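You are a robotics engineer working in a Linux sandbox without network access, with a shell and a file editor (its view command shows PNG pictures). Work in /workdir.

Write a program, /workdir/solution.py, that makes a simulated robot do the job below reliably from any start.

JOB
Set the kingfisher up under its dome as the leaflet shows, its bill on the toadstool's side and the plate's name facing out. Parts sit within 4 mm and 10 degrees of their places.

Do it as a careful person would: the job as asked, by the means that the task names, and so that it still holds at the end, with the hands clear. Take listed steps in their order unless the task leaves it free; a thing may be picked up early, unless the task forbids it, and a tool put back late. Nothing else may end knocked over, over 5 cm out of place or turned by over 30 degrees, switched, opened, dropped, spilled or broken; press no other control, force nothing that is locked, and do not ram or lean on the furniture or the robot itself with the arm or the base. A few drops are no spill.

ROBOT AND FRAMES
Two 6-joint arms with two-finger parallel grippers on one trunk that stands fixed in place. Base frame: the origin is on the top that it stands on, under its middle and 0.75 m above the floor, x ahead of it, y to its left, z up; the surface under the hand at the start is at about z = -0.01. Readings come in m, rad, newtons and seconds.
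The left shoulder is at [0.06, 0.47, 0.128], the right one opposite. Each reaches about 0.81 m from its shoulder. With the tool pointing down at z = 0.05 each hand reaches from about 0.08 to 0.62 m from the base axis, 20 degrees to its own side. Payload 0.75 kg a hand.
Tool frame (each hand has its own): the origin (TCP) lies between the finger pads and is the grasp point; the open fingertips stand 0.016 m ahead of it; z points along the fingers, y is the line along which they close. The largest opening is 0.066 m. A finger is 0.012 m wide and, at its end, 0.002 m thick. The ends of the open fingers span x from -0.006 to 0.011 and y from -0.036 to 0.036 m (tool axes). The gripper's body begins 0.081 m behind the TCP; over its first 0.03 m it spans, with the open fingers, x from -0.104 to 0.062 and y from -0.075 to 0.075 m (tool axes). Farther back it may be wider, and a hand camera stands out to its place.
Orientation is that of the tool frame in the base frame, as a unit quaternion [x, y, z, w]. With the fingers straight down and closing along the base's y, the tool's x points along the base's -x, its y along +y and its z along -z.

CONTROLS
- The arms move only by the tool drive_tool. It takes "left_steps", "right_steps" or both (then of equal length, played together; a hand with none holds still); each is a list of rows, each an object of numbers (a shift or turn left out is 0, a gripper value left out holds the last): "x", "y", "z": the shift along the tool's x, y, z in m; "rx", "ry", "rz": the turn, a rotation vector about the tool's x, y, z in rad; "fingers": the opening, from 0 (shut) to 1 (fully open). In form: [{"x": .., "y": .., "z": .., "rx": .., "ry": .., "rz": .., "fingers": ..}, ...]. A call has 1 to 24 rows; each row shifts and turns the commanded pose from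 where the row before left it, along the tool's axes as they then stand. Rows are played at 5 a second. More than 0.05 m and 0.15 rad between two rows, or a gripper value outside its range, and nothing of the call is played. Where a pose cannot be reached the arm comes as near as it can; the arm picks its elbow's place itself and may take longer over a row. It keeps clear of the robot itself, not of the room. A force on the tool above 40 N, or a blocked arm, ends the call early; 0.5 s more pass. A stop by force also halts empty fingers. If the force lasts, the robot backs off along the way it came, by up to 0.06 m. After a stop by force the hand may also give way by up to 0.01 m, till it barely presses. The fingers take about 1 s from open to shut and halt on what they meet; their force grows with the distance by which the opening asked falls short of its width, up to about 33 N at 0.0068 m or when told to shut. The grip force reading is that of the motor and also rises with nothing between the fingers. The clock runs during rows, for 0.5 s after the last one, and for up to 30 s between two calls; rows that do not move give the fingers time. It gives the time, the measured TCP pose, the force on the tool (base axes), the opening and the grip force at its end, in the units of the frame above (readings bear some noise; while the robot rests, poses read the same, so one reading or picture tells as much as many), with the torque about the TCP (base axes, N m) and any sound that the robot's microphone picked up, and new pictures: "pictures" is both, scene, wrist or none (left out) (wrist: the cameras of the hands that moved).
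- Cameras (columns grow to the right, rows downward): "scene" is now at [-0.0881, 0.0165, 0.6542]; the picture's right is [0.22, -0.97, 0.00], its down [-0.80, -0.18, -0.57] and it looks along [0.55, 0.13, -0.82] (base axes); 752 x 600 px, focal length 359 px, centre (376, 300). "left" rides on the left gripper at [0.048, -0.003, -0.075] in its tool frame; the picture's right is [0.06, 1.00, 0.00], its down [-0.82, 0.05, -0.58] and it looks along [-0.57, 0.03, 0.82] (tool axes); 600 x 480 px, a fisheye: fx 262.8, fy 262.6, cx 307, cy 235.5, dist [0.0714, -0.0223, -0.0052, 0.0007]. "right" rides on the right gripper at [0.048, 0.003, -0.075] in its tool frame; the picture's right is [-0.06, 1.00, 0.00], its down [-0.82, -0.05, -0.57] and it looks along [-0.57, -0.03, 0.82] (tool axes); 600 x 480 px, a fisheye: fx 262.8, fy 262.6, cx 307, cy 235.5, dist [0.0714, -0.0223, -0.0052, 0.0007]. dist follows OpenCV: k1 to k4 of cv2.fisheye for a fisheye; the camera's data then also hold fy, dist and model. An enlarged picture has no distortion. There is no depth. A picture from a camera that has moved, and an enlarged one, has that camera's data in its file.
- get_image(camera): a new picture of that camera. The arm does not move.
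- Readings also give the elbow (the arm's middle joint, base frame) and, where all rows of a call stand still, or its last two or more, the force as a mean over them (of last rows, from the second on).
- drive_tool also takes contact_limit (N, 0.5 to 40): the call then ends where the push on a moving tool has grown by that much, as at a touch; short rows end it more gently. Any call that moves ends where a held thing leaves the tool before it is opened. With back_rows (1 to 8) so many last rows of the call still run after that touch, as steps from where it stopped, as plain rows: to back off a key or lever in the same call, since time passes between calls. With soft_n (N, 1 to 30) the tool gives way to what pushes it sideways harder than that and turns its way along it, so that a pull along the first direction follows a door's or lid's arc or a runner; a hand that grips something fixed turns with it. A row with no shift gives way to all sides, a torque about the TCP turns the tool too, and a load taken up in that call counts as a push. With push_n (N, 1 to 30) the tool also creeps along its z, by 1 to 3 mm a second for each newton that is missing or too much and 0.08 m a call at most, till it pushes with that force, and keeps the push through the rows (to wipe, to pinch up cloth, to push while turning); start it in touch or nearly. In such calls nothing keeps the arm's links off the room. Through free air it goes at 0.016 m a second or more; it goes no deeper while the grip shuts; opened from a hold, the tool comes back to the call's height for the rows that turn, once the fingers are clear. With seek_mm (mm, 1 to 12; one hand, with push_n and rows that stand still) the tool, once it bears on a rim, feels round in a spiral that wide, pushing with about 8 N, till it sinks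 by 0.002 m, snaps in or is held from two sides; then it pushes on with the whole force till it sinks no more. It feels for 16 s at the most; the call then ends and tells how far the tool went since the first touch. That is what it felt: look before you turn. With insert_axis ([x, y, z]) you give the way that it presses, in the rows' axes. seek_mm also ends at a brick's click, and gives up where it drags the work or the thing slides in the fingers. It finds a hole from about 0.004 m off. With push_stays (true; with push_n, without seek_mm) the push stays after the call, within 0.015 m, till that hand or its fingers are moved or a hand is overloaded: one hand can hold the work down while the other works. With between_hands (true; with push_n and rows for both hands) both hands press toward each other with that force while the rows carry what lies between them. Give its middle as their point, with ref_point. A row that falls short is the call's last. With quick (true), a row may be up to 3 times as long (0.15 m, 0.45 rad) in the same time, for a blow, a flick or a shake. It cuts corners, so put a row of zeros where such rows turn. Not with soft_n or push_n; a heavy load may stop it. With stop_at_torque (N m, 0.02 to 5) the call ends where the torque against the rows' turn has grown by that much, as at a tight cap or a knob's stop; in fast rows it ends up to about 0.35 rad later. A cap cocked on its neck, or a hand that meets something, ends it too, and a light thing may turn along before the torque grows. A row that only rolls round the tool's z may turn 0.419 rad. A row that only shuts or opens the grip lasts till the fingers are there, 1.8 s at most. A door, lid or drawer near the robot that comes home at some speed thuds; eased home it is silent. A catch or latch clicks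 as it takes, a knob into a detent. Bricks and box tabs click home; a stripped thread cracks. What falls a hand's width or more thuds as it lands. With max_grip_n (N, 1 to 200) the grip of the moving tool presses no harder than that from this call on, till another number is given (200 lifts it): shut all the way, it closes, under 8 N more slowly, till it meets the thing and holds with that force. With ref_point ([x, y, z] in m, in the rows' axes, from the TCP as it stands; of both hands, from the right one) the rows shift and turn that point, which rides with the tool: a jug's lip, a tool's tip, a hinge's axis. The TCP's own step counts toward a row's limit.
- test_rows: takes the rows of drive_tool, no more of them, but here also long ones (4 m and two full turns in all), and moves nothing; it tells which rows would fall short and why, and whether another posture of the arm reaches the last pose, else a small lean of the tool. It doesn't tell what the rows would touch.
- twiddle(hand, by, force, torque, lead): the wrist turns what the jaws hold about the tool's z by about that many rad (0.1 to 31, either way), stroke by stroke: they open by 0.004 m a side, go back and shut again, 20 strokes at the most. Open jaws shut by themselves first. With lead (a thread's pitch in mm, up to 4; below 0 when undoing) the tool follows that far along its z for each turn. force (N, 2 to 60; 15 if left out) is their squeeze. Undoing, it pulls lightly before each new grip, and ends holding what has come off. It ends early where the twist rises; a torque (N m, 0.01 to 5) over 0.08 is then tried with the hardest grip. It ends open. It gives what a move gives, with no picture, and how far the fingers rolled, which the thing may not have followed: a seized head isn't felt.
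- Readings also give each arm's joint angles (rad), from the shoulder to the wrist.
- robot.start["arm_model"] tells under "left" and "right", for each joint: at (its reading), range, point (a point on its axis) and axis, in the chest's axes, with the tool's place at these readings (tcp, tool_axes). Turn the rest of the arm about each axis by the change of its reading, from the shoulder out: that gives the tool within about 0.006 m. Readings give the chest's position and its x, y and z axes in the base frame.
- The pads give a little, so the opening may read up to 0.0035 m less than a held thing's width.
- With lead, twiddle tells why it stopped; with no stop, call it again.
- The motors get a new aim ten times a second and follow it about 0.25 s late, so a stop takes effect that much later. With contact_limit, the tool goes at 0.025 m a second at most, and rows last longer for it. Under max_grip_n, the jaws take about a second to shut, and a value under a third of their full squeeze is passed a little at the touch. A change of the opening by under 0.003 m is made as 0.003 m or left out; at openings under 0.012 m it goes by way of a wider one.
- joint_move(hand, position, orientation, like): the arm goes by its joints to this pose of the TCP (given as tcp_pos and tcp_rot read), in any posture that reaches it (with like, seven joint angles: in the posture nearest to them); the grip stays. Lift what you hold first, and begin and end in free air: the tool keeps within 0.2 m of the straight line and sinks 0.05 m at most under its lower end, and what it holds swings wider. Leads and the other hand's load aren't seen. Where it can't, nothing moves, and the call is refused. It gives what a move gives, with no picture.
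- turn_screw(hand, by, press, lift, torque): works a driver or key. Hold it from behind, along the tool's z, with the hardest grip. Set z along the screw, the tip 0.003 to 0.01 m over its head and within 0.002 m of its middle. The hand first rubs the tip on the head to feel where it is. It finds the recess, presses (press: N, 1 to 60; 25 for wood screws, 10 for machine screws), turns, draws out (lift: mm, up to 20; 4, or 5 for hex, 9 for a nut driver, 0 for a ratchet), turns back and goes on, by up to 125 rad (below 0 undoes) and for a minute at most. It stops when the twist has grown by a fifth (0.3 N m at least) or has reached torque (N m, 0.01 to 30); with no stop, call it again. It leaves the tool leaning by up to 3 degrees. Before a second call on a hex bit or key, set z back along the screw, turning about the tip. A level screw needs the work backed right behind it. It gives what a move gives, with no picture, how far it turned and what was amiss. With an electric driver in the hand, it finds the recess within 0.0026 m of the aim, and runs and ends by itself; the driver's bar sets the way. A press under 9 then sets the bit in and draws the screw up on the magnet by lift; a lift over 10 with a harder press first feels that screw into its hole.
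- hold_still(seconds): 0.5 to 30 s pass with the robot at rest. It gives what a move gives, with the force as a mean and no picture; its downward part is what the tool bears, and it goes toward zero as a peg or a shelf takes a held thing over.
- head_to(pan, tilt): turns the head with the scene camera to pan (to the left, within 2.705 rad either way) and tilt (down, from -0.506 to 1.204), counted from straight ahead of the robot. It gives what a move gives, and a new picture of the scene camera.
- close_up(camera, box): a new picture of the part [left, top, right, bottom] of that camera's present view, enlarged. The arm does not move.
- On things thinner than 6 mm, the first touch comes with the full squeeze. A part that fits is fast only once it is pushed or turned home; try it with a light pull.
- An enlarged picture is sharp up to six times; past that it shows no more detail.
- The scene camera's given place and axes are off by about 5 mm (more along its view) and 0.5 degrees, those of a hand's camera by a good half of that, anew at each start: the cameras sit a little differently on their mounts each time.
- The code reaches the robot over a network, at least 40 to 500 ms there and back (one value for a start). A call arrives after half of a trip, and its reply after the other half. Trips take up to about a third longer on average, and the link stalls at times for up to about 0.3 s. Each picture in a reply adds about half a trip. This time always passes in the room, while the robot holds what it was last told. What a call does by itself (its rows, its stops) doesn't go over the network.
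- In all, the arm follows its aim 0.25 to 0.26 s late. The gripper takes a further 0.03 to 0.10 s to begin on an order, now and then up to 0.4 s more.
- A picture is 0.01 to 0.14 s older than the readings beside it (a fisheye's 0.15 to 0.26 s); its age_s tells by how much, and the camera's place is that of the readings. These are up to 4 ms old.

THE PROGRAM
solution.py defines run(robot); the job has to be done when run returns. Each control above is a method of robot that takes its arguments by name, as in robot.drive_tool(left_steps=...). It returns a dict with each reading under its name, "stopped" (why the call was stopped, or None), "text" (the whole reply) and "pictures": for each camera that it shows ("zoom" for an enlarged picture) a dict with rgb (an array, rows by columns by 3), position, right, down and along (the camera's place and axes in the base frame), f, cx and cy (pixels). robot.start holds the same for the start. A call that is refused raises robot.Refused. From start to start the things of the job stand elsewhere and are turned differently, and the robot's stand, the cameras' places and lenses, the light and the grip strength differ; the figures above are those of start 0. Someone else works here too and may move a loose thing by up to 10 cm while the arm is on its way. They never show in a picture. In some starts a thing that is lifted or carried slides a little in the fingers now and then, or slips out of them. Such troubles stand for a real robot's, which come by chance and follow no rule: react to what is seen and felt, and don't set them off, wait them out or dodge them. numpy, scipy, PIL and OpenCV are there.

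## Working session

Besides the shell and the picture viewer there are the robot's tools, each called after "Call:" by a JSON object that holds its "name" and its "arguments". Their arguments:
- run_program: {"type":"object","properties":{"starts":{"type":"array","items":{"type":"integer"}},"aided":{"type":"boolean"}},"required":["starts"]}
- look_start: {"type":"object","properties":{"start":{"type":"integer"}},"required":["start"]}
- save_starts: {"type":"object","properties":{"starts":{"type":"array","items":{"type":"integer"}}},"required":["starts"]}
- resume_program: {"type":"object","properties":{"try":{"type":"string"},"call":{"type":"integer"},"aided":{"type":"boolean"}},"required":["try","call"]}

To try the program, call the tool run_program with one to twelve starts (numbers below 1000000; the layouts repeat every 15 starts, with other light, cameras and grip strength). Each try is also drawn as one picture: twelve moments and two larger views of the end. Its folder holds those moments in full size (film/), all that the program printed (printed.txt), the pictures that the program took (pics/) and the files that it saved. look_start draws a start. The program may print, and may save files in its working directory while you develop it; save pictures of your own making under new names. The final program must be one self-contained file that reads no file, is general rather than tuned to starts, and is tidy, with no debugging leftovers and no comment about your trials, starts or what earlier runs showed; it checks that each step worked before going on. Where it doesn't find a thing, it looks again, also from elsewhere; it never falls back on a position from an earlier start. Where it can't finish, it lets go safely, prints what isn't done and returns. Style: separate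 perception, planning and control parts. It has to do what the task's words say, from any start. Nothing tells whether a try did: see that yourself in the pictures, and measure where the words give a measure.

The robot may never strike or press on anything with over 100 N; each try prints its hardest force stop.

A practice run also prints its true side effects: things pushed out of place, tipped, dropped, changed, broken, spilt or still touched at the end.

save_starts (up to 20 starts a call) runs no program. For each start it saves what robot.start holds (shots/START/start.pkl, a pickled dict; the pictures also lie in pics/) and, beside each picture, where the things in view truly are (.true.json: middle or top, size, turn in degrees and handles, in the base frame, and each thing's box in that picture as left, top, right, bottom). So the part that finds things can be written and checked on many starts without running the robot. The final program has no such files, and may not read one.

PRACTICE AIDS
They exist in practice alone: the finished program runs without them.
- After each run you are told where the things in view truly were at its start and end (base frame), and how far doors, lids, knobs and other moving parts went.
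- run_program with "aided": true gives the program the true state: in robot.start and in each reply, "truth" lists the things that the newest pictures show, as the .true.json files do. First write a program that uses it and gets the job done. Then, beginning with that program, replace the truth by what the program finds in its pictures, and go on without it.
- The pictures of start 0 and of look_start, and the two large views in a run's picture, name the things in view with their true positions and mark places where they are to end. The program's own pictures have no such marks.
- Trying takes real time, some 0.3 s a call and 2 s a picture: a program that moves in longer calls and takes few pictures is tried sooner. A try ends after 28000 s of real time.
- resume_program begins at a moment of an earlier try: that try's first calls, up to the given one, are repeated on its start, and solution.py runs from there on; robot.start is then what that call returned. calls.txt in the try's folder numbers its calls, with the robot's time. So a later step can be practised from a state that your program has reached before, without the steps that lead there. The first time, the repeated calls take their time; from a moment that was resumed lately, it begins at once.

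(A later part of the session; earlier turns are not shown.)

```bash
cd /workdir && wc -l src/* && cat src/35_search.py
```

```text
   91 src/10_geom.py
  151 src/20_shapes.py
  143 src/25_models.py
  240 src/30_track.py
  172 src/35_search.py
   99 src/40_eyes.py
  181 src/45_bench.py
   64 src/50_chain.py
  240 src/55_plan.py
  113 src/60_arm.py
  234 src/70_job.py
 1728 total
# ----------------------------------------------------------------------------
# Perception: searching for things whose place is not known
# ----------------------------------------------------------------------------

def grid(*axes):
    return np.stack(np.meshgrid(*axes, indexing="ij"), -1)


def span(limit, step):
    return np.arange(-round(limit / step), round(limit / step) + 1) * step


def moves_in(frame, x=(0,), y=(0,), z=(0,), rx=(0,), ry=(0,), rz=(0,)):
    """Every combination of these shifts (mm) and turns (degrees) in a frame, as poses."""
    combined = grid(x, y, z, rx, ry, rz).reshape(-1, 6)
    moves = np.tile(np.eye(4), (len(combined), 1, 1))
    moves[:, :3, :3] = Rotation.from_rotvec(combined[:, 3:] * DEG).as_matrix()
    moves[:, :3, 3] = combined[:, :3] * MM
    return frame @ moves @ inverse(frame)


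def sample(image, pixels):
    return cv2.remap(image, pixels.astype(np.float32), None, cv2.INTER_LINEAR)


class EdgeMap:
    """How strongly, and in which direction, edges run near each pixel of a view."""

    def __init__(self, view, spread):
        self.view = view
        level = cv2.blur(view.smooth.mean(-1), (9, 9))[..., None] + 20
        down, right = np.array(np.gradient(view.smooth, axis=(0, 1))) / level
        tensor = np.dstack([(right * right - down * down).sum(-1), 2 * (right * down).sum(-1)])
        energy = (right * right + down * down).sum(-1)
        tensor, energy = (cv2.GaussianBlur(image, (0, 0), spread) for image in (tensor, energy))
        self.field = tensor / (energy + 2 * np.percentile(energy, 25) + 1e-5)[..., None]

    def best(self, trace, moves, count=1, group=None):
        """The moves that lay a trace (or one of its edge groups) on edges best, with their scores."""
        chosen = np.flatnonzero((trace.group == group) | (group is None))
        chosen = chosen[::1 + len(chosen) // 150]
        if len(chosen) < 10:
            return []
        points, (x, y) = apply(trace.body.pose, trace.points[chosen]), trace.normals[chosen].T
        pixels = self.view.project(points @ moves[:, :3, :3].transpose(0, 2, 1) + moves[:, None, :3, 3])
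        found = sample(self.field, pixels)
        agreement = (found * np.c_[x * x - y * y, 2 * x * y]).sum(-1)
        scores, matches = np.maximum(4 * agreement - 3 * length(found), 0).mean(1), []
        for _ in range(count):
            at = scores.argmax()
            matches.append((moves[at], scores[at]))
            scores[length(pixels[:, ::8] - pixels[at, ::8]).mean(1) < 8] = -1
        return matches


class TopView:
    """A view of the table, redrawn from above as if everything lay at one height."""

    CELL = 4 * MM

    def __init__(self, view, level):
        self.places = grid(np.arange(-0.15, 0.85, self.CELL), np.arange(-0.6, 0.7, self.CELL), [level])[:, :, 0]
        self.tones = tones(sample(view.smooth, view.project(self.places)))

    def matches(self, pattern, radius, yaws, count=1):
        """The best poses, each with its score, of a pattern: x and y in mm to weights by colour."""
        steps = span(radius, self.CELL) / MM
        around = grid(steps, steps, [0])[:, :, 0]
        shares = {colour: likeness(self.tones, np.array(COLOURS[colour])).astype(np.float32)
                  for colour in pattern(steps, steps)}
        scores = []
        for yaw in yaws:
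            local = apply(upright((0, 0, 0), -yaw), around)
            weights = pattern(local[..., 0], local[..., 1])
            total = sum(np.maximum(weight, 0).sum() for weight in weights.values())
            scores.append(sum(cv2.filter2D(shares[colour], -1, np.float32(weight / total))
                              for colour, weight in weights.items()))
        best, turn, found = np.max(scores, 0), np.argmax(scores, 0), []
        for _ in range(count):
            at = np.unravel_index(best.argmax(), best.shape)
            found.append((upright(self.places[at], yaws[turn[at]]), best[at]))
            best[length(self.places - self.places[at]) < 0.06] = -1
        return found


def plinth_pattern(x, y):
    radius = np.hypot(x, y)
    return {"moss": 1.0 * (radius < 60), "ebony": 1.0 * (abs(radius - 77) < 12) - 0.5 * (radius < 60)}


def block_pattern(half_length, half_width):
    def pattern(x, y):
        beyond = np.maximum(abs(x) - half_length, abs(y) - half_width)
        return {"wood": 1.0 * (beyond < 4) - (abs(beyond - 16) < 8)}
    return pattern


def leaflet_pattern(x, y):
    """The lower edge of the printed face, with the table before it."""
    before = (abs(x) < 210) * (abs(y + 22) < 18)
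    beside = (abs(abs(x) - 240) < 20) * (abs(y - 15) < 20)
    return {"paper": 1.0 * (abs(x) < 205) * (abs(y - 22) < 18) - before - 3.0 * beside, "table": 0.5 * before}


def search_dome(view, dome, level, others):
    """The likeliest place of the dome on the table, and its score."""
    edges, found = EdgeMap(view, 0.8), [(dome.pose, 0.0)]
    moves = moves_in(np.eye(4), span(50, 2), span(50, 2))
    table = view.mask("table").astype(np.float32)
    for centre in grid(np.arange(0, 0.65, 0.1), np.arange(-0.4, 0.55, 0.1), [level]).reshape(-1, 3):
        trace = Trace(view, Body(dome.name, dome.shape, pose_of(centre)), others)
        for move, score in edges.best(trace, moves):
            pose = move @ pose_of(centre)
            on_table = sample(table, view.project(apply(pose, ring(55, 0)[None] * MM))).mean()
            found.append((pose, score * min(2 * on_table, len(trace.points) / 60, 1)))
    return max(found, key=lambda match: match[1])


def best_fit(views, traced, others, mover, poses, belief, reaches, toll=0.0):
    """Fit from each pose of the mover in turn; keep the best and return its support.

    `belief` makes the mover's Belief. The first pose is only given up for a clearly better one,
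    and each millimetre away from it costs a `toll` of support.
    """
    results = []
    for rank, pose in enumerate(poses):
        mover.pose = pose
        found = support(fit(views, traced, others, [belief(mover)], reaches))
        away = length(apply(mover.pose - poses[0], mover.shape.centre)) / MM
        results.append((found - 0.03 * (rank > 0) - toll * away, found, mover.pose))
    log("    best_fit", traced[0].name, [round(float(r[0]), 2) for r in results], level=2)  # DEV
    _, found, mover.pose = max(results, key=lambda result: result[0])
    return found


def within(shift, turn):
    return lambda body: Belief(body, shift, turn)


def search_near(view, body, others, mover, frame, stages):
    """Poses of the mover that lay the body on edges. Each stage is an edge group and moves in a frame."""
    edges, start, frame = EdgeMap(view, 1.5), mover.pose, inverse(body.pose) @ frame
    poses = [start]
    for group, ranges in stages:
        found = []
        for pose in poses:
            mover.pose = pose
            for move, _ in edges.best(Trace(view, body, others), moves_in(body.pose @ frame, **ranges), 3, group):
                found.append((move if mover in body.chain() else inverse(move)) @ pose)
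        poses = found
    mover.pose = start
    return poses


def search_yaws(view, host, riders, yaws):
    """The poses of a host, turned by the few yaws at which holes and riders lie on their own colours."""
    spots = [(apply(host.pose, hole.corners.mean(0)), "hole", 1 + len(hole.points) / 20)
             for hole in host.shape.holes]
    spots += [(apply(rider.pose, solid.centre), solid.colour, 2.0) for rider in riders
              for solid in rider.shape.solids if solid.centre[2] > 0 and solid.radius > 8 * MM]
    moves, tone, scores = moves_in(host.pose, rz=yaws), tones(view.smooth), np.zeros(len(yaws))
    for point, colour, weight in spots:
        share = cv2.blur(likeness(tone, np.array(COLOURS[colour])).astype(np.float32), (5, 5))
        scores += weight * sample(share, view.project(moves[None, :, :3] @ np.r_[point, 1]))[0]
    poses = []
    while len(poses) < 3 and scores.max() >= 0:
        best = scores.argmax()
        poses.append(moves[best] @ host.pose)
        scores[abs(wrapped((yaws - yaws[best]) * DEG)) < 8 * DEG] = -1
    return poses
```

```bash
cd /workdir && cat src/45_bench.py
```

```text
# ----------------------------------------------------------------------------
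# Perception: everything on the table
# ----------------------------------------------------------------------------

HOST_SEEN = 0.42
PART_SEEN = 0.3
DOME_SEEN = 0.6
KNOB_FIRST = [(1, dict(x=span(24, 0.8), y=span(24, 0.8), z=span(12, 4))),
              (None, dict(z=span(4.5, 1.5), rx=span(8, 0.4), ry=span(8, 0.4)))]


class Part(Body):
    """A thing to be mounted. It stands in a host at `home`, rides in a hand, or is loose."""

    def __init__(self, name, shape, host=None, home=None):
        super().__init__(name, shape, IDENTITY if home is None else home, host)
        self.home = home
        self.last_support = 1.0

    def hand_over(self, carrier, home=None):
        self.ride_on(carrier)
        self.home = home

    def belief(self):
        if self.home is None:
            return Belief(self, 1.5, 3, pose_of(self.shape.centre))
        if self.shape.clear:
            return Belief(self, 3, 2, expected=self.home)
        return Belief(self, (0.06, 0.06, 2), (3, 3, 1), pose_of(-UP * 3 * MM), self.home)


class Bench:
    """Keeps the poses of all things, in the frame in which the scene camera sees them."""

    def __init__(self, robot):
        self.scene = Camera(robot, "scene")
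        self.hands = [Hand(robot, side) for side in ("left", "right")]
        self.level = -10 * MM
        self.trunk = [Body("mast", mast_shape(self.scene.pose[:3, 3]))]
        self.trunk += [Body("pedestal", pedestal_shape(), pose_of(hand.kinematics.shoulder * (1, 1, 0)))
                       for hand in self.hands]
        self.plinth = Body("plinth", plinth_shape())
        self.blocks = [Part("groundwork block", block_shape(85, 25)), Part("bird block", block_shape(105, 30))]
        self.leaflet = Body("leaflet", leaflet_shape())
        self.dome = Part("dome", dome_shape())

        def stocked(name, shape, block, x, lean=0):
            return Part(name, shape, self.blocks[block], pose_of((x * MM, 0, 0), (0, lean * DEG, 0)))

        self.bulrushes = [stocked("bulrush", bulrush_shape(), 0, x) for x in (-60, 0)]
        self.toadstool = stocked("toadstool", toadstool_shape(), 0, 60)
        self.stump = stocked("stump", stump_shape(), 1, -75)
        self.bird = stocked("bird", bird_shape(), 1, -0.5, lean=-4)
        self.plate = stocked("plate", plate_shape(), 1, 75)
        self.parts = [self.stump, *self.bulrushes, self.toadstool, self.bird, self.plate]

    def things(self):
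        return [self.plinth, *self.blocks, self.leaflet, self.dome, *self.parts]

    def robot_bodies(self):
        return [body for hand in self.hands for body in hand.bodies()]

    def riders(self, host):
        return [part for part in self.parts if host in part.chain()[1:]]

    def survey(self):
        """Find everything afresh with the scene camera."""
        whole = self.scene.whole_view()
        found = TopView(whole, self.level + 25 * MM).matches(plinth_pattern, 0.095, [yaw_of(self.plinth.pose)], 2)
        self._find_host(whole, self.plinth, [raised(pose, 5 * MM) for pose, _ in found], np.arange(360))
        self.level = self.plinth.pose[2, 3] + self.plinth.shape.corners[:, 2].min()
        top, taken = TopView(whole, self.level + 12 * MM), self.plinth
        for block in self.blocks:
            pattern = block_pattern(*block.shape.corners.max(0)[:2] / MM)
            found = top.matches(pattern, 0.14, np.arange(0, 180, 5) * DEG, 4)
            poses = [raised(pose, 12 * MM) for pose, _ in found if length((pose - taken.pose)[:2, 3]) > 0.05]
            self._find_host(whole, block, poses, np.array([0, 180]))
            taken = block
        found = TopView(whole, self.level).matches(leaflet_pattern, 0.27, np.arange(0, 360, 4) * DEG, 3)
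        best_fit([whole], [self.leaflet], self.robot_bodies(), self.leaflet, [pose for pose, _ in found],
                 within((15, 15, 2), (0.3, 0.3, 4)), (12, 6, 3))
        log("leaflet", d6(self.leaflet.pose))  # DEV
        if self.dome.rides_on not in self.hands:
            self._find_dome(whole)
        snap("whole", [whole], fit([whole], self.things(), self.robot_bodies(), [], (3,)), self.things() + self.robot_bodies())  # DEV

    def _find_host(self, whole, host, poses, yaws):
        """Fit the plinth or a block, and the parts that stand in it."""
        riders, others = self.riders(host), self.robot_bodies()
        best_fit([whole], [host], others, host, poses, within((10, 10, 0.1), (0.01, 0.01, 5)), (10, 6, 3))
        corners = apply(host.pose, host.shape.corners)
        tallest = max([0] + [apply(rider.pose, rider.shape.corners)[:, 2].max() - host.pose[2, 3] for rider in riders])
        view = self.scene.view_of(np.vstack([corners, corners + UP * tallest * 0.8]))
        belief = Belief(host, (10, 10, 10 if host is self.plinth else 2), (0.5, 0.5, 3))
        fit([view], [host], others, [belief], (24, 12, 6, 3))
        best_fit([view], [host] + riders, others, host, search_yaws(view, host, riders, yaws) + [host.pose],
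                 within(1, (0.1, 0.1, 4)), (16, 8, 4))
        fit([view], [host], riders + others, [Belief(host, 2, (0.3, 0.3, 1))], (4, 3))
        traces = fit([view], [host] + riders, others, [rider.belief() for rider in riders], (8, 4, 3))
        log(host.name, d6(host.pose), [(b.name, round(float(support(traces, b)), 2)) for b in [host] + riders])  # DEV
        snap(host.name, [view], traces, [host] + riders + others)  # DEV
        if support(traces, host) < HOST_SEEN:
            raise Failure(f"the {host.name} is not to be seen")

    def _find_dome(self, whole):
        dome, others = self.dome, self.things() + self.robot_bodies()
        if dome.rides_on is None:
            dome.pose, _ = search_dome(whole, dome, self.level, others)
        view = self.scene.view_of(apply(dome.pose, dome.shape.corners), 15)
        poses = search_near(view, dome, others, dome, dome.pose, [(None, dict(x=span(25, 0.7), y=span(25, 0.7)))])
        score = best_fit([view], [dome], others, dome, [dome.pose] + poses, within(2, 0.5), (8, 4, 3))
        log("dome", score, d6(dome.pose))  # DEV
        snap("dome", [view], fit([view], [dome], others, [], (3,)), others)  # DEV
        if score < DOME_SEEN:
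            raise Failure("the dome is not to be seen")

    def look(self, hand, part, host, search=False, both=False):
        """Refit the hand against the host, and the part, in a new picture from the hand's camera.

        With `search` the hand may be far from where it is believed to be; with `both` the
        scene camera helps. A loose part is its own host.
        """
        marks, others = host.chain()[::-1], self.things() + self.robot_bodies()
        ground, held = marks[0], part.rides_on is hand
        around = apply(ground.pose, ground.shape.skin)
        around = around[length((around - part.pose[:3, 3])[:, :2]) < (0.25 if search else 0.08)]
        corners = apply(part.pose, part.shape.corners)
        views = [hand.camera.view_of(np.vstack([corners, around]), 30 if search else 8)]
        if both or (part in (self.bird, self.dome) and (held or ground is self.plinth)):
            views.append(self.scene.view_of(np.vstack([corners, apply(ground.pose, ground.shape.corners)])))
            fit(views[1:], [ground], others, [Belief(ground, (2, 2, 0.05), (0.03, 0.03, 0.5))], (8, 4, 3))
        if part is self.dome and held:
            self._refit_hand(views[1], hand, part, others, search)
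        else:
            self._refit_hand(views[0], hand, part if part is self.dome else ground, others, search)
        beliefs = [Belief(hand, 3, 1)] + [mark.belief() for mark in marks[1:]]
        if part is not host:
            self._refit_part(views, hand, part, others)
            beliefs.append(part.belief())
            marks = marks + [part]
        traces = fit(views, marks, others, beliefs, (6, 4, 3))
        part.last_support = support(traces, part)
        log(part.name, "sup", np.array([support(traces, x, v) * 100 for x in marks for v in views]).astype(int), d6(inverse(host.pose) @ part.pose), "held", d6(inverse(part.pose) @ hand.pose @ pose_of(PAD))[:3], d6(hand.local), round(hand.opening / MM, 1), hand.force.round())  # DEV
        snap(part.name, views, traces, others)  # DEV
        if support(traces, ground) < (DOME_SEEN if ground is self.dome else HOST_SEEN):
            raise Failure(f"the {ground.name} is not where it was")
        if part.last_support < PART_SEEN:
            raise Failure(f"the {part.name} is not where it was")

    def _refit_hand(self, view, hand, mark, others, search):
        """Correct the hand's pose by one thing that a view shows."""
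        start, enough = hand.pose, 0.75 if mark is self.dome else 0.55
        if not search and best_fit([view], [mark], others, hand, [start], within(4, 1.5), (14, 7, 4)) > enough:
            return
        hand.pose, frame = start, view.camera.pose.copy()
        if mark is self.dome and view.camera is hand.camera:
            frame[:3, 3], stages = apply(mark.pose, UP * KNOB * MM), KNOB_FIRST
        else:
            frame[:3, 3] = mark.pose[:3, 3]
            stages = [(None, dict(x=span(30, 1.5), y=span(30, 1.5), z=span(8, 8), rz=span(5, 2.5)))]
        poses = [start] + search_near(view, mark, others, hand, frame, stages)
        best_fit([view], [mark], others, hand, poses, within(6, 2), (20, 10, 5, 3))

    def _refit_part(self, views, hand, part, others):
        """Fit a part; if it fits worse than before, it may have slid or settled, and is searched for."""
        start = part.pose
        if best_fit(views, [part], others, part, [start], Part.belief, (6, 4, 3)) > part.last_support - 0.05:
            return
        poses, part.pose = [start, part.pose], start
        for view in views:
            frame = hand.pose @ pose_of(PAD)
            if part is self.dome:
                stages = [(None, dict(x=span(10, 2), z=span(10, 2), rx=span(3, 0.5), ry=span(10, 0.5)))]
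            elif part.rides_on is hand:
                stages = [(None, dict(x=span(10, 1), y=span(1.5, 0.75), z=span(14, 2), ry=span(21, 1.5)))]
            else:
                frame, stages = part.pose, [(None, dict(z=span(10, 1), rx=span(9, 1), ry=span(9, 1)))]
            poses += search_near(view, part, others, part, frame, stages)
        best_fit(views, [part], others, part, poses, Part.belief, (6, 4, 3), toll=0.012)
```

```bash
cd /workdir && cat src/55_plan.py src/60_arm.py
```

```text
# ----------------------------------------------------------------------------
# Planning: the steps, the grips and the ways between them
# ----------------------------------------------------------------------------

HOVER = 60 * MM


def grasp(point, heading, tilt):
    """The tool with its pads at a point (mm), fingers leaning by `tilt` toward a heading (degrees)."""
    return (upright(np.array(point) * MM, heading * DEG) @ pose_of(turn=(0, np.pi - tilt * DEG, 0))
            @ pose_of(-PAD))


@dataclass
class Grip:
    """The ways to take a part, best tilt first, with its width there (mm) and the squeeze (N)."""

    point: tuple
    headings: tuple
    tilts: tuple
    width: float
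    force: float

    def opening(self, play):
        return min((self.width + play) * MM, FULL_OPENING)


@dataclass
class Step:
    """A part, its place on its host, and how deep it goes in there (m)."""

    part: Body
    host: Body
    seat: np.ndarray
    peg: float
    grip: Grip

    def error(self):
        """How far the part's middle is from its place, and by what angle it is turned from it."""
        off = inverse(self.host.pose @ self.seat) @ self.part.pose
        middle = self.part.shape.centre * ((0, 0, 1) if self.part.shape.lathed else 1)
        angle = lean_of(off) if self.part.shape.lathed else length(difference(off, IDENTITY)[3:])
        return length(apply(off, middle) - middle), angle

    def is_done(self):
        off = inverse(self.host.pose @ self.seat) @ self.part.pose
        return (self.part.rides_on is self.host and off[2, 3] < 2.8 * MM and length(off[:2, 3]) < 3.6 * MM
                and self.error()[1] < 9 * DEG)


def leaflet_steps(bench):
    """The steps in the leaflet's order."""
    def step(part, host, place, level, peg, grip):
        return Step(part, host, pose_of(np.array([*place, level]) * MM), peg * MM, grip)

    all_round, plinth = tuple(range(0, 360, 15)), bench.plinth
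    between_ridges = tuple((np.arange(14) + 0.5) * 360 / 14)
    by_the_bark = Grip((0, 0, 23), between_ridges, (18, 28, -18, 8, -28, 38, -38, -8), 28.6, 25)
    by_the_spike = Grip((0, 0, 84), all_round, (25, 35, 15), 12.2, 15)
    by_the_cap = Grip((0, 0, 22.5), all_round, (30, 20, 40, 10), 22.7, 20)
    by_the_head = Grip((-20, 0, 58.5), (0,), (20, 28, 10, 0, -10), 21.9, 22)
    by_the_ends = Grip((0, 0, 12), (90,), (30, 20, 10, 0), 45.1, 20)
    by_the_knob = Grip((0, 0, KNOB - 6), all_round, (-45, -35, -55), 26.6, 200)
    return [step(bench.stump, plinth, MORTISE, 0, 15, by_the_bark),
            step(bench.bulrushes[0], plinth, RUSH_HOLES[1], 0, 15, by_the_spike),
            step(bench.bulrushes[1], plinth, RUSH_HOLES[0], 0, 15, by_the_spike),
            step(bench.toadstool, plinth, TOADSTOOL_HOLE, 0, 15, by_the_cap),
            step(bench.bird, bench.stump, (0, 0), STUMP_HEIGHT, 14, by_the_head),
            step(bench.plate, plinth, SLOT, RIM_LEVEL, 9, by_the_ends),
            step(bench.dome, plinth, (0, 0), RIM_LEVEL, 7, by_the_knob)]


def gap(first, second):
    """About the least distance between two bodies; it is only exact where they are close."""
    centres = apply(first.pose, first.shape.centre) - apply(second.pose, second.shape.centre)
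    apart = length(centres) - first.shape.radius - second.shape.radius
    if apart > 0.03:
        return apart
    least = 0.03
    for body, other in ((first, second), (second, first)):
        points = apply(inverse(other.pose) @ body.pose, body.shape.skin)
        for solid in other.shape.solids:
            near = points[length(points - solid.centre) < solid.radius + least]
            least = solid.distance(near).min(initial=least)
    return least


def hidden_share(eye, points, screens):
    hidden = np.zeros(len(points), bool)
    for body in screens:
        back = inverse(body.pose)
        for solid in body.shape.solids:
            entry, leave = solid.stretch(apply(back, eye), unit(points - eye) @ back[:3, :3].T, body.shape.margin)
            hidden |= entry < np.minimum(leave, length(points - eye))
    return hidden.mean()


class Planner:
    """Chooses grips and ways that keep the arm at ease and clear of everything."""

    def __init__(self, bench):
        self.bench = bench
        self.costs = {}

    def grips(self, step):
        """The grips that suit both taking and placing, best first: cost, hand and its pose in the part's frame."""
        self.costs, grip, options = {}, step.grip, []
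        for order, hand in enumerate(self.bench.hands):
            for (rank, tilt), heading in itertools.product(enumerate(grip.tilts), grip.headings):
                hold = grasp(grip.point, heading, tilt)
                cost = self._cost(hand, step, step.part.pose, hold, grip.opening(20))
                if np.isfinite(cost) and step.host is not None:
                    cost += self._best_seat(hand, step, hold, hand.posture_for(step.part.pose @ hold))[0]
                options.append((cost + 0.03 * rank + 0.1 * order, hand, hold))
        options.sort(key=lambda option: option[0])
        log("costs", np.array([o[0] * 100 for o in options[:30:3]]), level=2)  # DEV
        return [option for option in options if np.isfinite(option[0])]

    def making_room(self, part, hand):
        """A step that slides a part's block a little away from the arm's pedestal, held at its far end."""
        block, foot = part.rides_on, hand.kinematics.shoulder
        others = [thing for thing in self.bench.things() if block not in thing.chain()]

        def merit(shift):
            room = min(gap(Body(block.name, block.shape, nudged(block.pose, shift)), other) for other in others)
            return min(room, 10 * MM), length(part.pose[:3, 3] + shift - foot)

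        half_length, half_width, _ = block.shape.corners.max(0) / MM
        far_end = -np.sign(apply(inverse(block.pose), foot)[0]) * (half_length - 16)
        grip = Grip((far_end, 0, -5), (0, 180), (20, 10, -20, 30), 2 * half_width, 25)
        return Step(block, None, nudged(block.pose, max(ring(28 * MM, 0, 24), key=merit)), 0, grip)

    def choose_seat(self, hand, step):
        """The pose on its host for the held part; a lathed one is turned as suits the arm."""
        self.costs = {}
        cost, seat = self._best_seat(hand, step, inverse(step.part.local), hand.joints)
        log("seat", step.part.name, cost, hand.posture_for(step.host.pose @ seat @ inverse(step.part.local)) / DEG)  # DEV
        if not np.isfinite(cost):
            raise Failure(f"the {step.part.name} cannot be placed as it is held")
        return seat

    def route(self, hand, goal, opening, load):
        """Postures that lead straight up, and then across at the least clear height to above the goal."""
        start, options = hand.pose, []
        for height in np.arange(min(start[2, 3], goal[2, 3]), 0.46, 0.015):
            first, last = (raised(pose, max(height - pose[2, 3], 0)) for pose in (start, goal))
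            rise = hand.line_to(first, 0.02)
            across = hand.kinematics.between(rise[-1], hand.posture_for(last), 0.025)
            if min(map(hand.kinematics.ease, rise + across)) < -0.03:
                continue
            room = 1.0
            for posture in rise[-1:] + across:
                room = min(room, self._room(hand, hand.pose_at(posture), opening, load) / (22 * MM))
            options.append((room, rise, across[-1]))
            if room >= 1:
                break
        room, rise, end = max(options, key=lambda option: option[0], default=(0, None, None))
        log("route", room, height, level=2)  # DEV
        if room < 0.3:
            raise Failure("there is no clear way")
        return rise, end

    def sidestep(self, hand, load):
        """A pose beside the present one from which the load can rise past its neighbours."""
        def room(shift):
            return min(self._room(hand, nudged(hand.pose, shift + UP * height), hand.opening, load)
                       for height in (0.012, 0.03, 0.05))

        shifts = [np.zeros(3), *ring(12 * MM, 0, 8)]
        shift = max(shifts, key=lambda shift: min(room(shift), 8 * MM))
        return nudged(hand.pose, shift + UP * 2 * MM) if shift.any() else None

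    def _best_seat(self, hand, step, hold, coming_from):
        options = []
        for spin in range(0, 360, 15) if step.part.shape.lathed else (0,):
            seat = step.seat @ upright((0, 0, 0), spin * DEG)
            travel = abs(hand.posture_for(step.host.pose @ seat @ hold) - coming_from)[3:].sum()
            cost = self._cost(hand, step, step.host.pose @ seat, hold, step.grip.opening(12))
            options.append((cost + 0.02 * travel, seat))
        return min(options, key=lambda option: option[0])

    def _cost(self, hand, step, place, hold, opening):
        """How awkward it is to work on the part at a place; infinite where it cannot be done."""
        pose = place @ hold
        key = (hand.name, opening, *pose.round(4).ravel())
        if key not in self.costs:
            poses = [pose, backed(pose, HOVER / 2), backed(pose, HOVER), raised(pose, 0.025), raised(pose, 0.06)]
            postures = [hand.posture_for(each) for each in poses + [raised(pose, 0.13)]]
            shares = [min(map(hand.kinematics.ease, postures)) / 0.25]
            if shares[0] > 0:
                shares.append(min(self._working_room(hand, each, opening, step.part) for each in poses))
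            self.costs[key] = np.inf
            if min(shares) > 0 and abs(np.diff(postures, axis=0)).max() < 1.5:
                self.costs[key] = (sum((1 - min(share, 1)) ** 2 for share in shares)
                                   + self._blindness(hand, pose, place, step.part)
                                   + abs(postures[0][3:]) @ (0.03, 0, 0.01))
        return self.costs[key]

    def _figure(self, hand, pose, opening):
        """The fingers, the hand and the forearm as they would be at a pose."""
        fingers = [Body("finger", finger.shape, pose @ pose_of((0, sign * opening / 2, 0)))
                   for finger, sign in zip(hand.fingers, (1, -1))]
        forearm = hand.kinematics.links(hand.posture_for(pose))[1]
        return fingers + [Body("hand", hand.shape, pose), Body("forearm", hand.links[1].shape, forearm)]

    def _obstacles(self, hand, part):
        bodies = self.bench.things() + self.bench.robot_bodies() + self.bench.trunk
        return [Body(body.name, body.shape, body.pose) for body in bodies
                if body is not part and body not in hand.bodies()]

    def _room(self, hand, pose, opening, load):
        """The least distance of the arm and its load from anything else."""
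        figure = self._figure(hand, pose, opening)
        if load is not None:
            figure.append(Body(load.name, load.shape, pose @ load.local))
        lowest = min(apply(body.pose, body.shape.corners)[:, 2].min() for body in figure)
        return min(lowest - self.bench.level,
                   *(gap(body, other) for other in self._obstacles(hand, load) for body in figure))

    def _working_room(self, hand, pose, opening, part):
        """The least share of the room that fingers and hand should have while they work on a part."""
        low_things = [host.name for host in (self.bench.plinth, *self.bench.blocks)]
        shares, obstacles = [], self._obstacles(hand, part)
        for body in self._figure(hand, pose, opening):
            wanted_low, wanted = (2 * MM, 8 * MM) if body.name == "finger" else (20 * MM, 22 * MM)
            shares.append((apply(body.pose, body.shape.corners)[:, 2].min() - self.bench.level) / wanted_low)
            shares += [gap(body, other) / (wanted_low if other.name in low_things else
                                           26 * MM if other.name == "pedestal" else wanted) for other in obstacles]
        return min(shares)

    def _blindness(self, hand, pose, place, part):
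        """How much of a place the other parts and the hand would hide from the cameras."""
        dome = part is self.bench.dome
        points = apply(place, ring(66 if dome else 6, 2, 12) * MM)
        screens = [other for other in self.bench.parts if other is not part]
        return (hidden_share((pose @ hand.camera.local)[:3, 3], points, screens) * (0 if dome else 0.4)
                + hidden_share(self.bench.scene.pose[:3, 3], points, screens + self._figure(hand, pose, 0.02))
                * (0.4 if dome else 0.03))


# ----------------------------------------------------------------------------
# Control: moving a soft arm exactly
# ----------------------------------------------------------------------------

def rows_between(poses):
    """The rows of drive_tool that lead from each pose to the next."""
    return [dict(zip(("x", "y", "z", "rx", "ry", "rz"), difference(inverse(before) @ after, IDENTITY).tolist()))
            for before, after in zip(poses, poses[1:])]


class Arm:
    """Drives one hand. Each joint's command leads it by what its friction and load take."""

    def __init__(self, robot, hand):
        self.robot, self.hand, self.kinematics = robot, hand, hand.kinematics
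        self.command = hand.reading.pose
        self.trim = np.zeros((2, 6))

    def can_pass(self, poses, spare):
        """Whether the robot lets the hand through these true poses, with room to spare toward its pedestal."""
        foot = self.kinematics.shoulder * (1, 1, 0.3)
        postures = [self.hand.posture_for(nudged(pose, spare * unit(foot - backed(pose, 0.08)[:3, 3])))
                    for pose in poses]
        path = [*np.linspace(self.hand.joints, postures[0], 10)[1:], *postures[1:]]
        rows = rows_between([self.command] + [self.kinematics.tool(posture) for posture in path])
        return "short" not in self.robot.test_rows(**{self.hand.name + "_steps": rows})["text"]

    def jump(self, pose):
        """Go to a pose in free air by the joints, after which the command is known exactly."""
        reply = self.robot.joint_move(hand=self.hand.name, position=pose[:3, 3].tolist(), like=self.hand.angles,
                                      orientation=Rotation.from_matrix(pose[:3, :3]).as_quat().tolist())
        self.command = pose
        self._note(reply)

    def follow(self, postures, stride):
        """Go through postures, joint by joint."""
        path = [self.hand.joints]
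        for posture in postures:
            path += self.kinematics.between(path[-1], posture, stride)
        self.trim -= 0.5 * self.trim.mean(0)
        self._play([posture + self._friction(posture)[0] + self.trim.mean(0) for posture in path[1:]], rests=2)

    def move(self, pose, stride=6 * MM, free=True):
        """Go straight to a true pose of the hand."""
        self._lead_through(self.hand.line_to(pose, stride), free)

    def settle(self, pose, point, within):
        """Move, then correct with the big joints till a point of the tool frame is where it should be."""
        self.move(pose)
        for _ in range(6):
            miss = apply(pose, point) - apply(self.hand.pose, point)
            log("    settle", miss / MM, difference(self.hand.pose, pose)[3:] / DEG, level=2)  # DEV
            if length(miss * (1, 1, 0.5)) < within:
                break
            slopes = self.kinematics.slopes(self.hand.joints, apply(self.hand.local, point))
            change = np.r_[np.linalg.lstsq(slopes[:, :3], miss, rcond=0.05)[0], 0, 0, 0]
            self._lead_through([self.hand.joints + change], True)

    def open(self, opening):
        self._play([], opening, rests=4)

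    def grip(self, force):
        self._play([], 0.0, rests=7, max_grip_n=force)

    def _friction(self, joints):
        """The middle and the half width (rad) of the band in which a command moves no joint."""
        reach = (self.kinematics.upper * np.sin(joints[1])
                 + self.kinematics.fore * np.sin(joints[1] + joints[2]))
        return (np.array([0, 5 - 66 * reach, -10, 0, 0, 0]) / 1000,
                np.array([2.4, 6 + 33 * reach, 7, 2, 3.5, 2]) / 1000)

    def _lead_through(self, postures, free):
        """Command each joint that has to move just past its band; in free air, learn from where it stops."""
        if min(map(self.kinematics.ease, postures)) < -0.03:
            raise Failure("the place is out of reach")
        at, way, commands = self.hand.joints, np.zeros(6), []
        lead = self.kinematics.joints(self.command) - at - self._friction(at)[0]
        lead += np.clip(self.trim.mean(0) - lead, -0.0015, 0.0015)
        for posture in postures:
            middle, half = self._friction(posture)
            moves = abs(posture - at) > 0.001
            way = np.where(moves, np.sign(posture - at), way)
            lead = np.where(moves, way * half + np.where(way > 0, *self.trim), lead)
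            at = np.where(moves, posture, at)
            commands.append(at + middle + lead)
        self._play(commands)
        log("    move", (at - self.hand.joints) * 1000, way, self.trim.ravel() * 1000, level=2)  # DEV
        if free:
            gains = abs(way) * (0.55 + 0.1 * np.outer((1, -1), way))
            self.trim = np.clip(self.trim + gains * (at - self.hand.joints), -0.03, 0.03)

    def _play(self, commands, opening=None, rests=1, **options):
        """Send commanded postures as rows, then let the arm come to rest."""
        path = [self.kinematics.joints(self.command)]
        for posture in commands:
            path += self.kinematics.between(path[-1], posture, 0.04)
        poses = [self.command] + [self.kinematics.tool(posture) for posture in path[1:]]
        poses += poses[-1:] * rests
        rows = rows_between(poses)
        if opening is not None:
            rows[0]["fingers"] = float(min(opening / FULL_OPENING, 1))
        self.command = poses[-1]
        for first in range(0, len(rows), 24):
            self._note(self.robot.drive_tool(**{self.hand.name + "_steps": rows[first:first + 24]}, **options))

    def _note(self, reply):
        self.hand.note(reply)
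        self.hand.force = np.array(reply[self.hand.name + "_contact_force"])  # DEV
        if reply["stopped"] or "out of reach" in reply["text"]:
            self.command = self.hand.reading.pose
            raise Failure("the arm was stopped: " + (reply["stopped"] or "out of reach"))
```

```bash
cd /workdir && cat src/70_job.py src/40_eyes.py
```

```text
# ----------------------------------------------------------------------------
# Control: doing the steps
# ----------------------------------------------------------------------------

class Fitter:
    """Takes each part from where it stands and sets it in its place."""

    def __init__(self, robot):
        self.bench = Bench(robot)
        self.planner = Planner(self.bench)
        self.arms = {hand: Arm(robot, hand) for hand in self.bench.hands}
        self.hand = self.bench.hands[0]
        self.load = None
        self.slidable = list(self.bench.blocks)

    @property
    def arm(self):
        return self.arms[self.hand]

    def begin(self):
        self._ready_hand()
        self.bench.survey()

    def mount(self, step):
        """Do one step; after a mishap, look at everything afresh and go on from there."""
        trouble = None
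        for _ in range(8):
            try:
                if trouble:
                    self._regroup(step)
                if not step.is_done():
                    if self.load is None:
                        self._pick(step)
                    self._place(step)
                log("RESULT", step.part.name, step.is_done(), d6(inverse(step.host.pose @ step.seat) @ step.part.pose))  # DEV
                if step.is_done():
                    return
                raise Failure(f"the {step.part.name} does not stay in its place")
            except Failure as failure:
                log("FAILURE", failure)  # DEV
                trouble = failure
        raise trouble

    def _regroup(self, step):
        if self.load is not None and not self._holds(step):
            self.load = None
            step.part.hand_over(None)
        self.stand_back()
        self.bench.survey()

    def stand_back(self):
        """Draw the hand out of the work and take it out of the scene camera's view."""
        rest = self._rest_pose()
        if self.load is None:
            if self.hand.pose[2, 3] < 0.24:
                self.arm.move(backed(self.hand.pose, 30 * MM), free=False)
        else:
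            rest = nudged(self.hand.pose, rest[:3, 3] - self.hand.pose[:3, 3], -UP * self.hand.joints[0])
        self._travel(rest)
        self.arm.jump(self.arm.command)

    def _rest_pose(self):
        return grasp((320, 540 * np.sign(self.hand.kinematics.shoulder[1]), 250), 0, -15)

    def _ready_hand(self):
        self.arm.jump(self._rest_pose())
        self.hand.calibrate()

    def _travel(self, goal, opening=None):
        widest = max(self.hand.opening, opening or 0)
        rise, end = self.planner.route(self.hand, goal, widest, self.load)
        self.arm.follow(rise + [end], 0.03 if self.load is None else 0.02)
        if opening is not None:
            self.arm.open(opening)

    def _holds(self, step):
        return self.hand.opening > 0.5 * step.grip.width * MM

    def _check_hold(self, step):
        if not self._holds(step):
            raise Failure(f"the {step.part.name} has slipped from the fingers")

    def _choose_grip(self, step, spare, worst=np.inf):
        """The best hand and hold that the robot's care for its own body allows, if there is one."""
        for cost, hand, hold in self.planner.grips(step)[:30]:
            pose = step.part.pose @ hold
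            poses = [raised(pose, 0.16), backed(pose, HOVER), backed(pose, HOVER / 2), pose, raised(pose, 0.03),
                     raised(pose, 0.08)]
            if cost < worst and self.arms[hand].can_pass(poses, spare):
                log("grip", step.part.name.replace(" ", "_"), hand.name, spare / MM, cost, hand.posture_for(pose) / DEG, "tilt", np.arctan2(-hold[2, 0], -hold[2, 2]) / DEG)  # DEV
                return hand, hold
        return None

    def _make_room(self, part):
        """Slide the block of a part that stands too close to the arm's own foot."""
        step = self.planner.making_room(part, self.hand)
        choice = self._choose_grip(step, 12 * MM)
        if choice is not None:
            self._take(step, *choice)
            self.slidable.remove(step.part)
            self.arm.move(step.seat @ inverse(step.part.pose) @ self.hand.pose, 3 * MM, free=False)
            step.part.pose = step.seat
            self.arm.open(FULL_OPENING)
            self.stand_back()
            self.bench.survey()

    def _take(self, step, hand, hold):
        """Bring the fingers round a part under the eye of the hand's camera, and shut them."""
        part, grip, host = step.part, step.grip, step.part.rides_on or step.part
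        if hand is not self.hand:
            self.stand_back()
            self.hand = hand
            self._ready_hand()
        self._travel(backed(part.pose @ hold, HOVER), grip.opening(20))
        self.bench.look(hand, part, host, search=True)
        self.arm.move(backed(part.pose @ hold, HOVER - 10 * MM), 15 * MM)
        self.arm.move(backed(part.pose @ hold, 28 * MM))
        self.bench.look(hand, part, host)
        self.arm.settle(backed(part.pose @ hold, 22 * MM), PAD, 1.5 * MM)
        for _ in range(3):
            self.arm.settle(part.pose @ hold, PAD, 0.8 * MM)
            self.bench.look(hand, part, host)
            miss = length(apply(hand.pose, PAD) - apply(part.pose @ hold, PAD))
            if miss < 1.5 * MM:
                break
        if miss > 4 * MM:
            raise Failure(f"the fingers do not get round the {part.name}")
        self.arm.grip(grip.force)
        if abs(hand.opening / MM - grip.width) > 4:
            self.arm.open(grip.opening(20))
            raise Failure(f"the fingers missed the {part.name}")

    def _pick(self, step):
        part, host = step.part, step.part.rides_on or step.part
        self.arm.open(step.grip.opening(20))
        choice = self._choose_grip(step, 12 * MM, worst=0.5)
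        if choice is None and host in self.slidable:
            self._make_room(part)
            self.arm.open(step.grip.opening(20))
        choice = choice or self._choose_grip(step, 12 * MM) or self._choose_grip(step, 0)
        if choice is None:
            raise Failure(f"there is no way to take the {part.name}")
        self._take(step, *choice)
        hand = self.hand
        part.hand_over(hand)
        self.load = part
        self.arm.move(raised(hand.pose, step.peg + 6 * MM), 3 * MM, free=False)
        self._check_hold(step)
        if host is not part:
            self.bench.look(hand, part, host)
        aside = self.planner.sidestep(hand, part)
        if aside is not None:
            self.arm.move(aside)

    def _place(self, step):
        part, hand = step.part, self.hand
        seat = self.planner.choose_seat(hand, step)
        self._travel(self._aim(step, seat, step.peg + 25 * MM, 0))
        self._watch(step, search=True)
        for _ in range(6):
            self._line_up(step, seat)
            if self._lower(step, seat):
                break
            self.arm.move(raised(hand.pose, 8 * MM), 3 * MM, free=False)
            self._watch(step, both=True)
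        else:
            raise Failure(f"the {part.name} does not go in")
        part.hand_over(step.host, seat)
        self.load = None
        self.arm.open(step.grip.opening(12))
        self.arm.move(backed(hand.pose, 45 * MM))
        self.bench.look(hand, part, step.host)

    def _watch(self, step, search=False, both=False):
        self._check_hold(step)
        self.bench.look(self.hand, step.part, step.host, search, both)

    def _tip_over(self, step, seat):
        """Where the part's tip is, from where it would be with the part at home."""
        tip = UP * step.part.shape.corners[:, 2].min()
        return apply(inverse(step.host.pose @ seat) @ step.part.pose, tip) - tip

    def _aim(self, step, seat, height, slack):
        """The hand's pose with the part at a height over its seat; a lean within `slack` is left alone."""
        part, goal = step.part, step.host.pose @ seat @ pose_of(UP * height)
        if length(difference(goal, part.pose)[3:]) > slack:
            return goal @ inverse(part.local)
        tip = UP * part.shape.corners[:, 2].min()
        return nudged(self.hand.pose, apply(goal, tip) - apply(part.pose, tip))

    def _line_up(self, step, seat):
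        """Come down by stages till the part's tip hovers just over the middle of its hole."""
        for _ in range(9):
            clear = self._tip_over(step, seat)[2] - step.peg
            clear = 2.5 * MM if clear < 16 * MM else max(10 * MM, clear - 60 * MM)
            close = clear < 10 * MM
            tip = apply(step.part.local, UP * step.part.shape.corners[:, 2].min())
            self.arm.settle(self._aim(step, seat, step.peg + clear, 2 * DEG * close), tip,
                            0.65 * MM if close else 1.5 * MM)
            self._watch(step, both=close)
            miss = self._tip_over(step, seat)
            log("  line", clear / MM, miss / MM)  # DEV
            if close and length(miss[:2]) < 0.9 * MM:
                return

    def _lower(self, step, seat):
        """Ease the part down; tell whether it went in."""
        height = self._tip_over(step, seat)[2]
        way = height - step.peg + 4.5 * MM
        while height > 1 * MM:
            self.arm.move(nudged(self.hand.pose, -way * step.host.pose[:3, 2]), 2 * MM, free=False)
            self._watch(step)
            miss = self._tip_over(step, seat)
            log("  lower", way / MM, miss / MM)  # DEV
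            if miss[2] > step.peg - 1 * MM or length(miss[:2]) > 3.5 * MM:
                return False
            if miss[2] > height - 0.8 * MM:
                return miss[2] < 0.5 * step.peg
            height = miss[2]
            way = 3.5 * MM if height > step.peg - 3.5 * MM else min(height + 1 * MM, 8 * MM)
        return True


def run(robot):
    fitter = Fitter(robot)
    steps = leaflet_steps(fitter.bench)
    try:
        fitter.begin()
        for step in steps:
            fitter.mount(step)
        fitter.stand_back()
    except Failure as failure:
        print("Stopped:", failure)
    print("Not done:", [step.part.name for step in steps if not step.is_done()])
# ----------------------------------------------------------------------------
# Perception: the cameras, and where the hand truly is
# ----------------------------------------------------------------------------

FULL_OPENING = 66 * MM
PAD = np.array([2.5, 0, 9]) * MM


def camera_pose(picture):
    axes = np.c_[picture["right"], picture["down"], picture["along"]]
    return pose_of(picture["position"], Rotation.from_matrix(axes).as_rotvec())


class Camera(Body):
    """One of the robot's cameras. Its colours are balanced on the table's green."""

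    def __init__(self, robot, name, rides_on=None):
        self.robot, self.lens = robot, robot.start["pictures"][name]
        super().__init__(name, None, camera_pose(self.lens))
        self.ride_on(rides_on)
        self.size = np.array(self.lens["rgb"].shape[1::-1])
        rgb = cv2.blur(np.asarray(self.lens["rgb"], np.float32), (5, 5)).reshape(-1, 3)
        tone = tones(rgb)
        green = (tone[:, 0] > 3.9) & (abs(tone[:, 1] + 0.08) < 0.1) & (abs(tone[:, 2] + 0.32) < 0.13)
        self.gains = TABLE_RGB / np.median(rgb[green], axis=0) if green.sum() > 2000 else 1.0

    def pixels(self, points):
        """Where points lie in the camera's whole picture."""
        lens, local = self.lens, apply(inverse(self.pose), points)
        angle = np.minimum(np.arctan2(length(local[:, :2]), local[:, 2]), 1.0)
        if lens.get("model") == "fisheye":
            radius = angle * np.polyval([*lens["dist"][::-1], 1], angle ** 2)
        else:
            radius = np.tan(angle)
        return unit(local[:, :2]) * lens["f"] * radius[:, None] + (lens["cx"], lens["cy"])

    def view_of(self, points, border=8):
        """A new, enlarged picture of the region round the points."""
        pixels = self.pixels(points)
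        low = np.clip(pixels.min(0) - border, 0, self.size - 40)
        high = np.clip(pixels.max(0) + border, low + 40, self.size)
        reply = self.robot.close_up(camera=self.name, box=[int(v) for v in (*low, *high)])
        return View(reply["pictures"]["zoom"], self, self.gains)

    def whole_view(self):
        return View(self.robot.get_image(camera=self.name)["pictures"][self.name], self, self.gains)


class Hand(Body):
    """A gripper and its arm. Its pose is the true one: the motors' reading, corrected by sight."""

    def __init__(self, robot, side):
        self.reading = Body("reading", None)
        super().__init__(side, hand_shape(), np.eye(4), self.reading)
        self.kinematics = Kinematics(robot.start["arm_model"][side], robot.start["chest position"])
        self.fingers = [Body("finger", finger_shape(sign), np.eye(4), self) for sign in (1, -1)]
        self.links = [Body("upper arm", link_shape(25, (0, 330)), np.eye(4)),
                      Body("forearm", link_shape(32, (-30, 325)), np.eye(4))]
        self.angles, self.joints, self.opening = [], np.zeros(6), 0.0
        self.calibrated = False
        self.note(robot.start)
        self.camera = Camera(robot, side, self)

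    def note(self, readings):
        self.angles = list(readings[self.name + "_joint angles"])
        self.joints = self.kinematics.joints_read(self.angles, readings[self.name + "_tcp_pos"])
        self.reading.pose = self.kinematics.tool(self.joints)
        self.opening = readings[self.name + "_opening"]
        for finger, sign in zip(self.fingers, (1, -1)):
            finger.local = pose_of((0, sign * self.opening / 2, 0))
        for link, pose in zip(self.links, self.kinematics.links(self.joints)):
            link.pose = pose

    def bodies(self):
        return [self] + self.fingers + self.links

    def posture_for(self, pose):
        """The joint readings at which the hand truly has this pose."""
        return self.kinematics.joints(pose @ inverse(self.local))

    def pose_at(self, posture):
        return self.kinematics.tool(posture) @ self.local

    def line_to(self, pose, stride, start=None):
        """Postures along the straight way to a true pose."""
        start = self.pose if start is None else start
        way = difference(pose, start)
        shares = np.linspace(0, 1, int(extent(way) / stride) + 3)[1:]
        return [self.posture_for(nudged(start, way[:3] * share, way[3:] * share)) for share in shares]

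    def calibrate(self):
        """Find how the camera sits on its mount from where it sees the fingers."""
        view = self.camera.view_of(apply(self.pose, np.array([(0, -45, 25), (0, 45, 25), (0, 0, -30)]) * MM))
        traces = fit([view], self.fingers, [], [Belief(self.camera, 3, 0.2)], (40, 20, 10, 5, 3))
        self.calibrated = min(support(traces, finger) for finger in self.fingers) > 0.45
        log("fingers", [round(support(traces, f), 2) for f in self.fingers], self.camera.local[:3, 3] / MM)  # DEV
        snap("fingers", [view], traces)  # DEV
```

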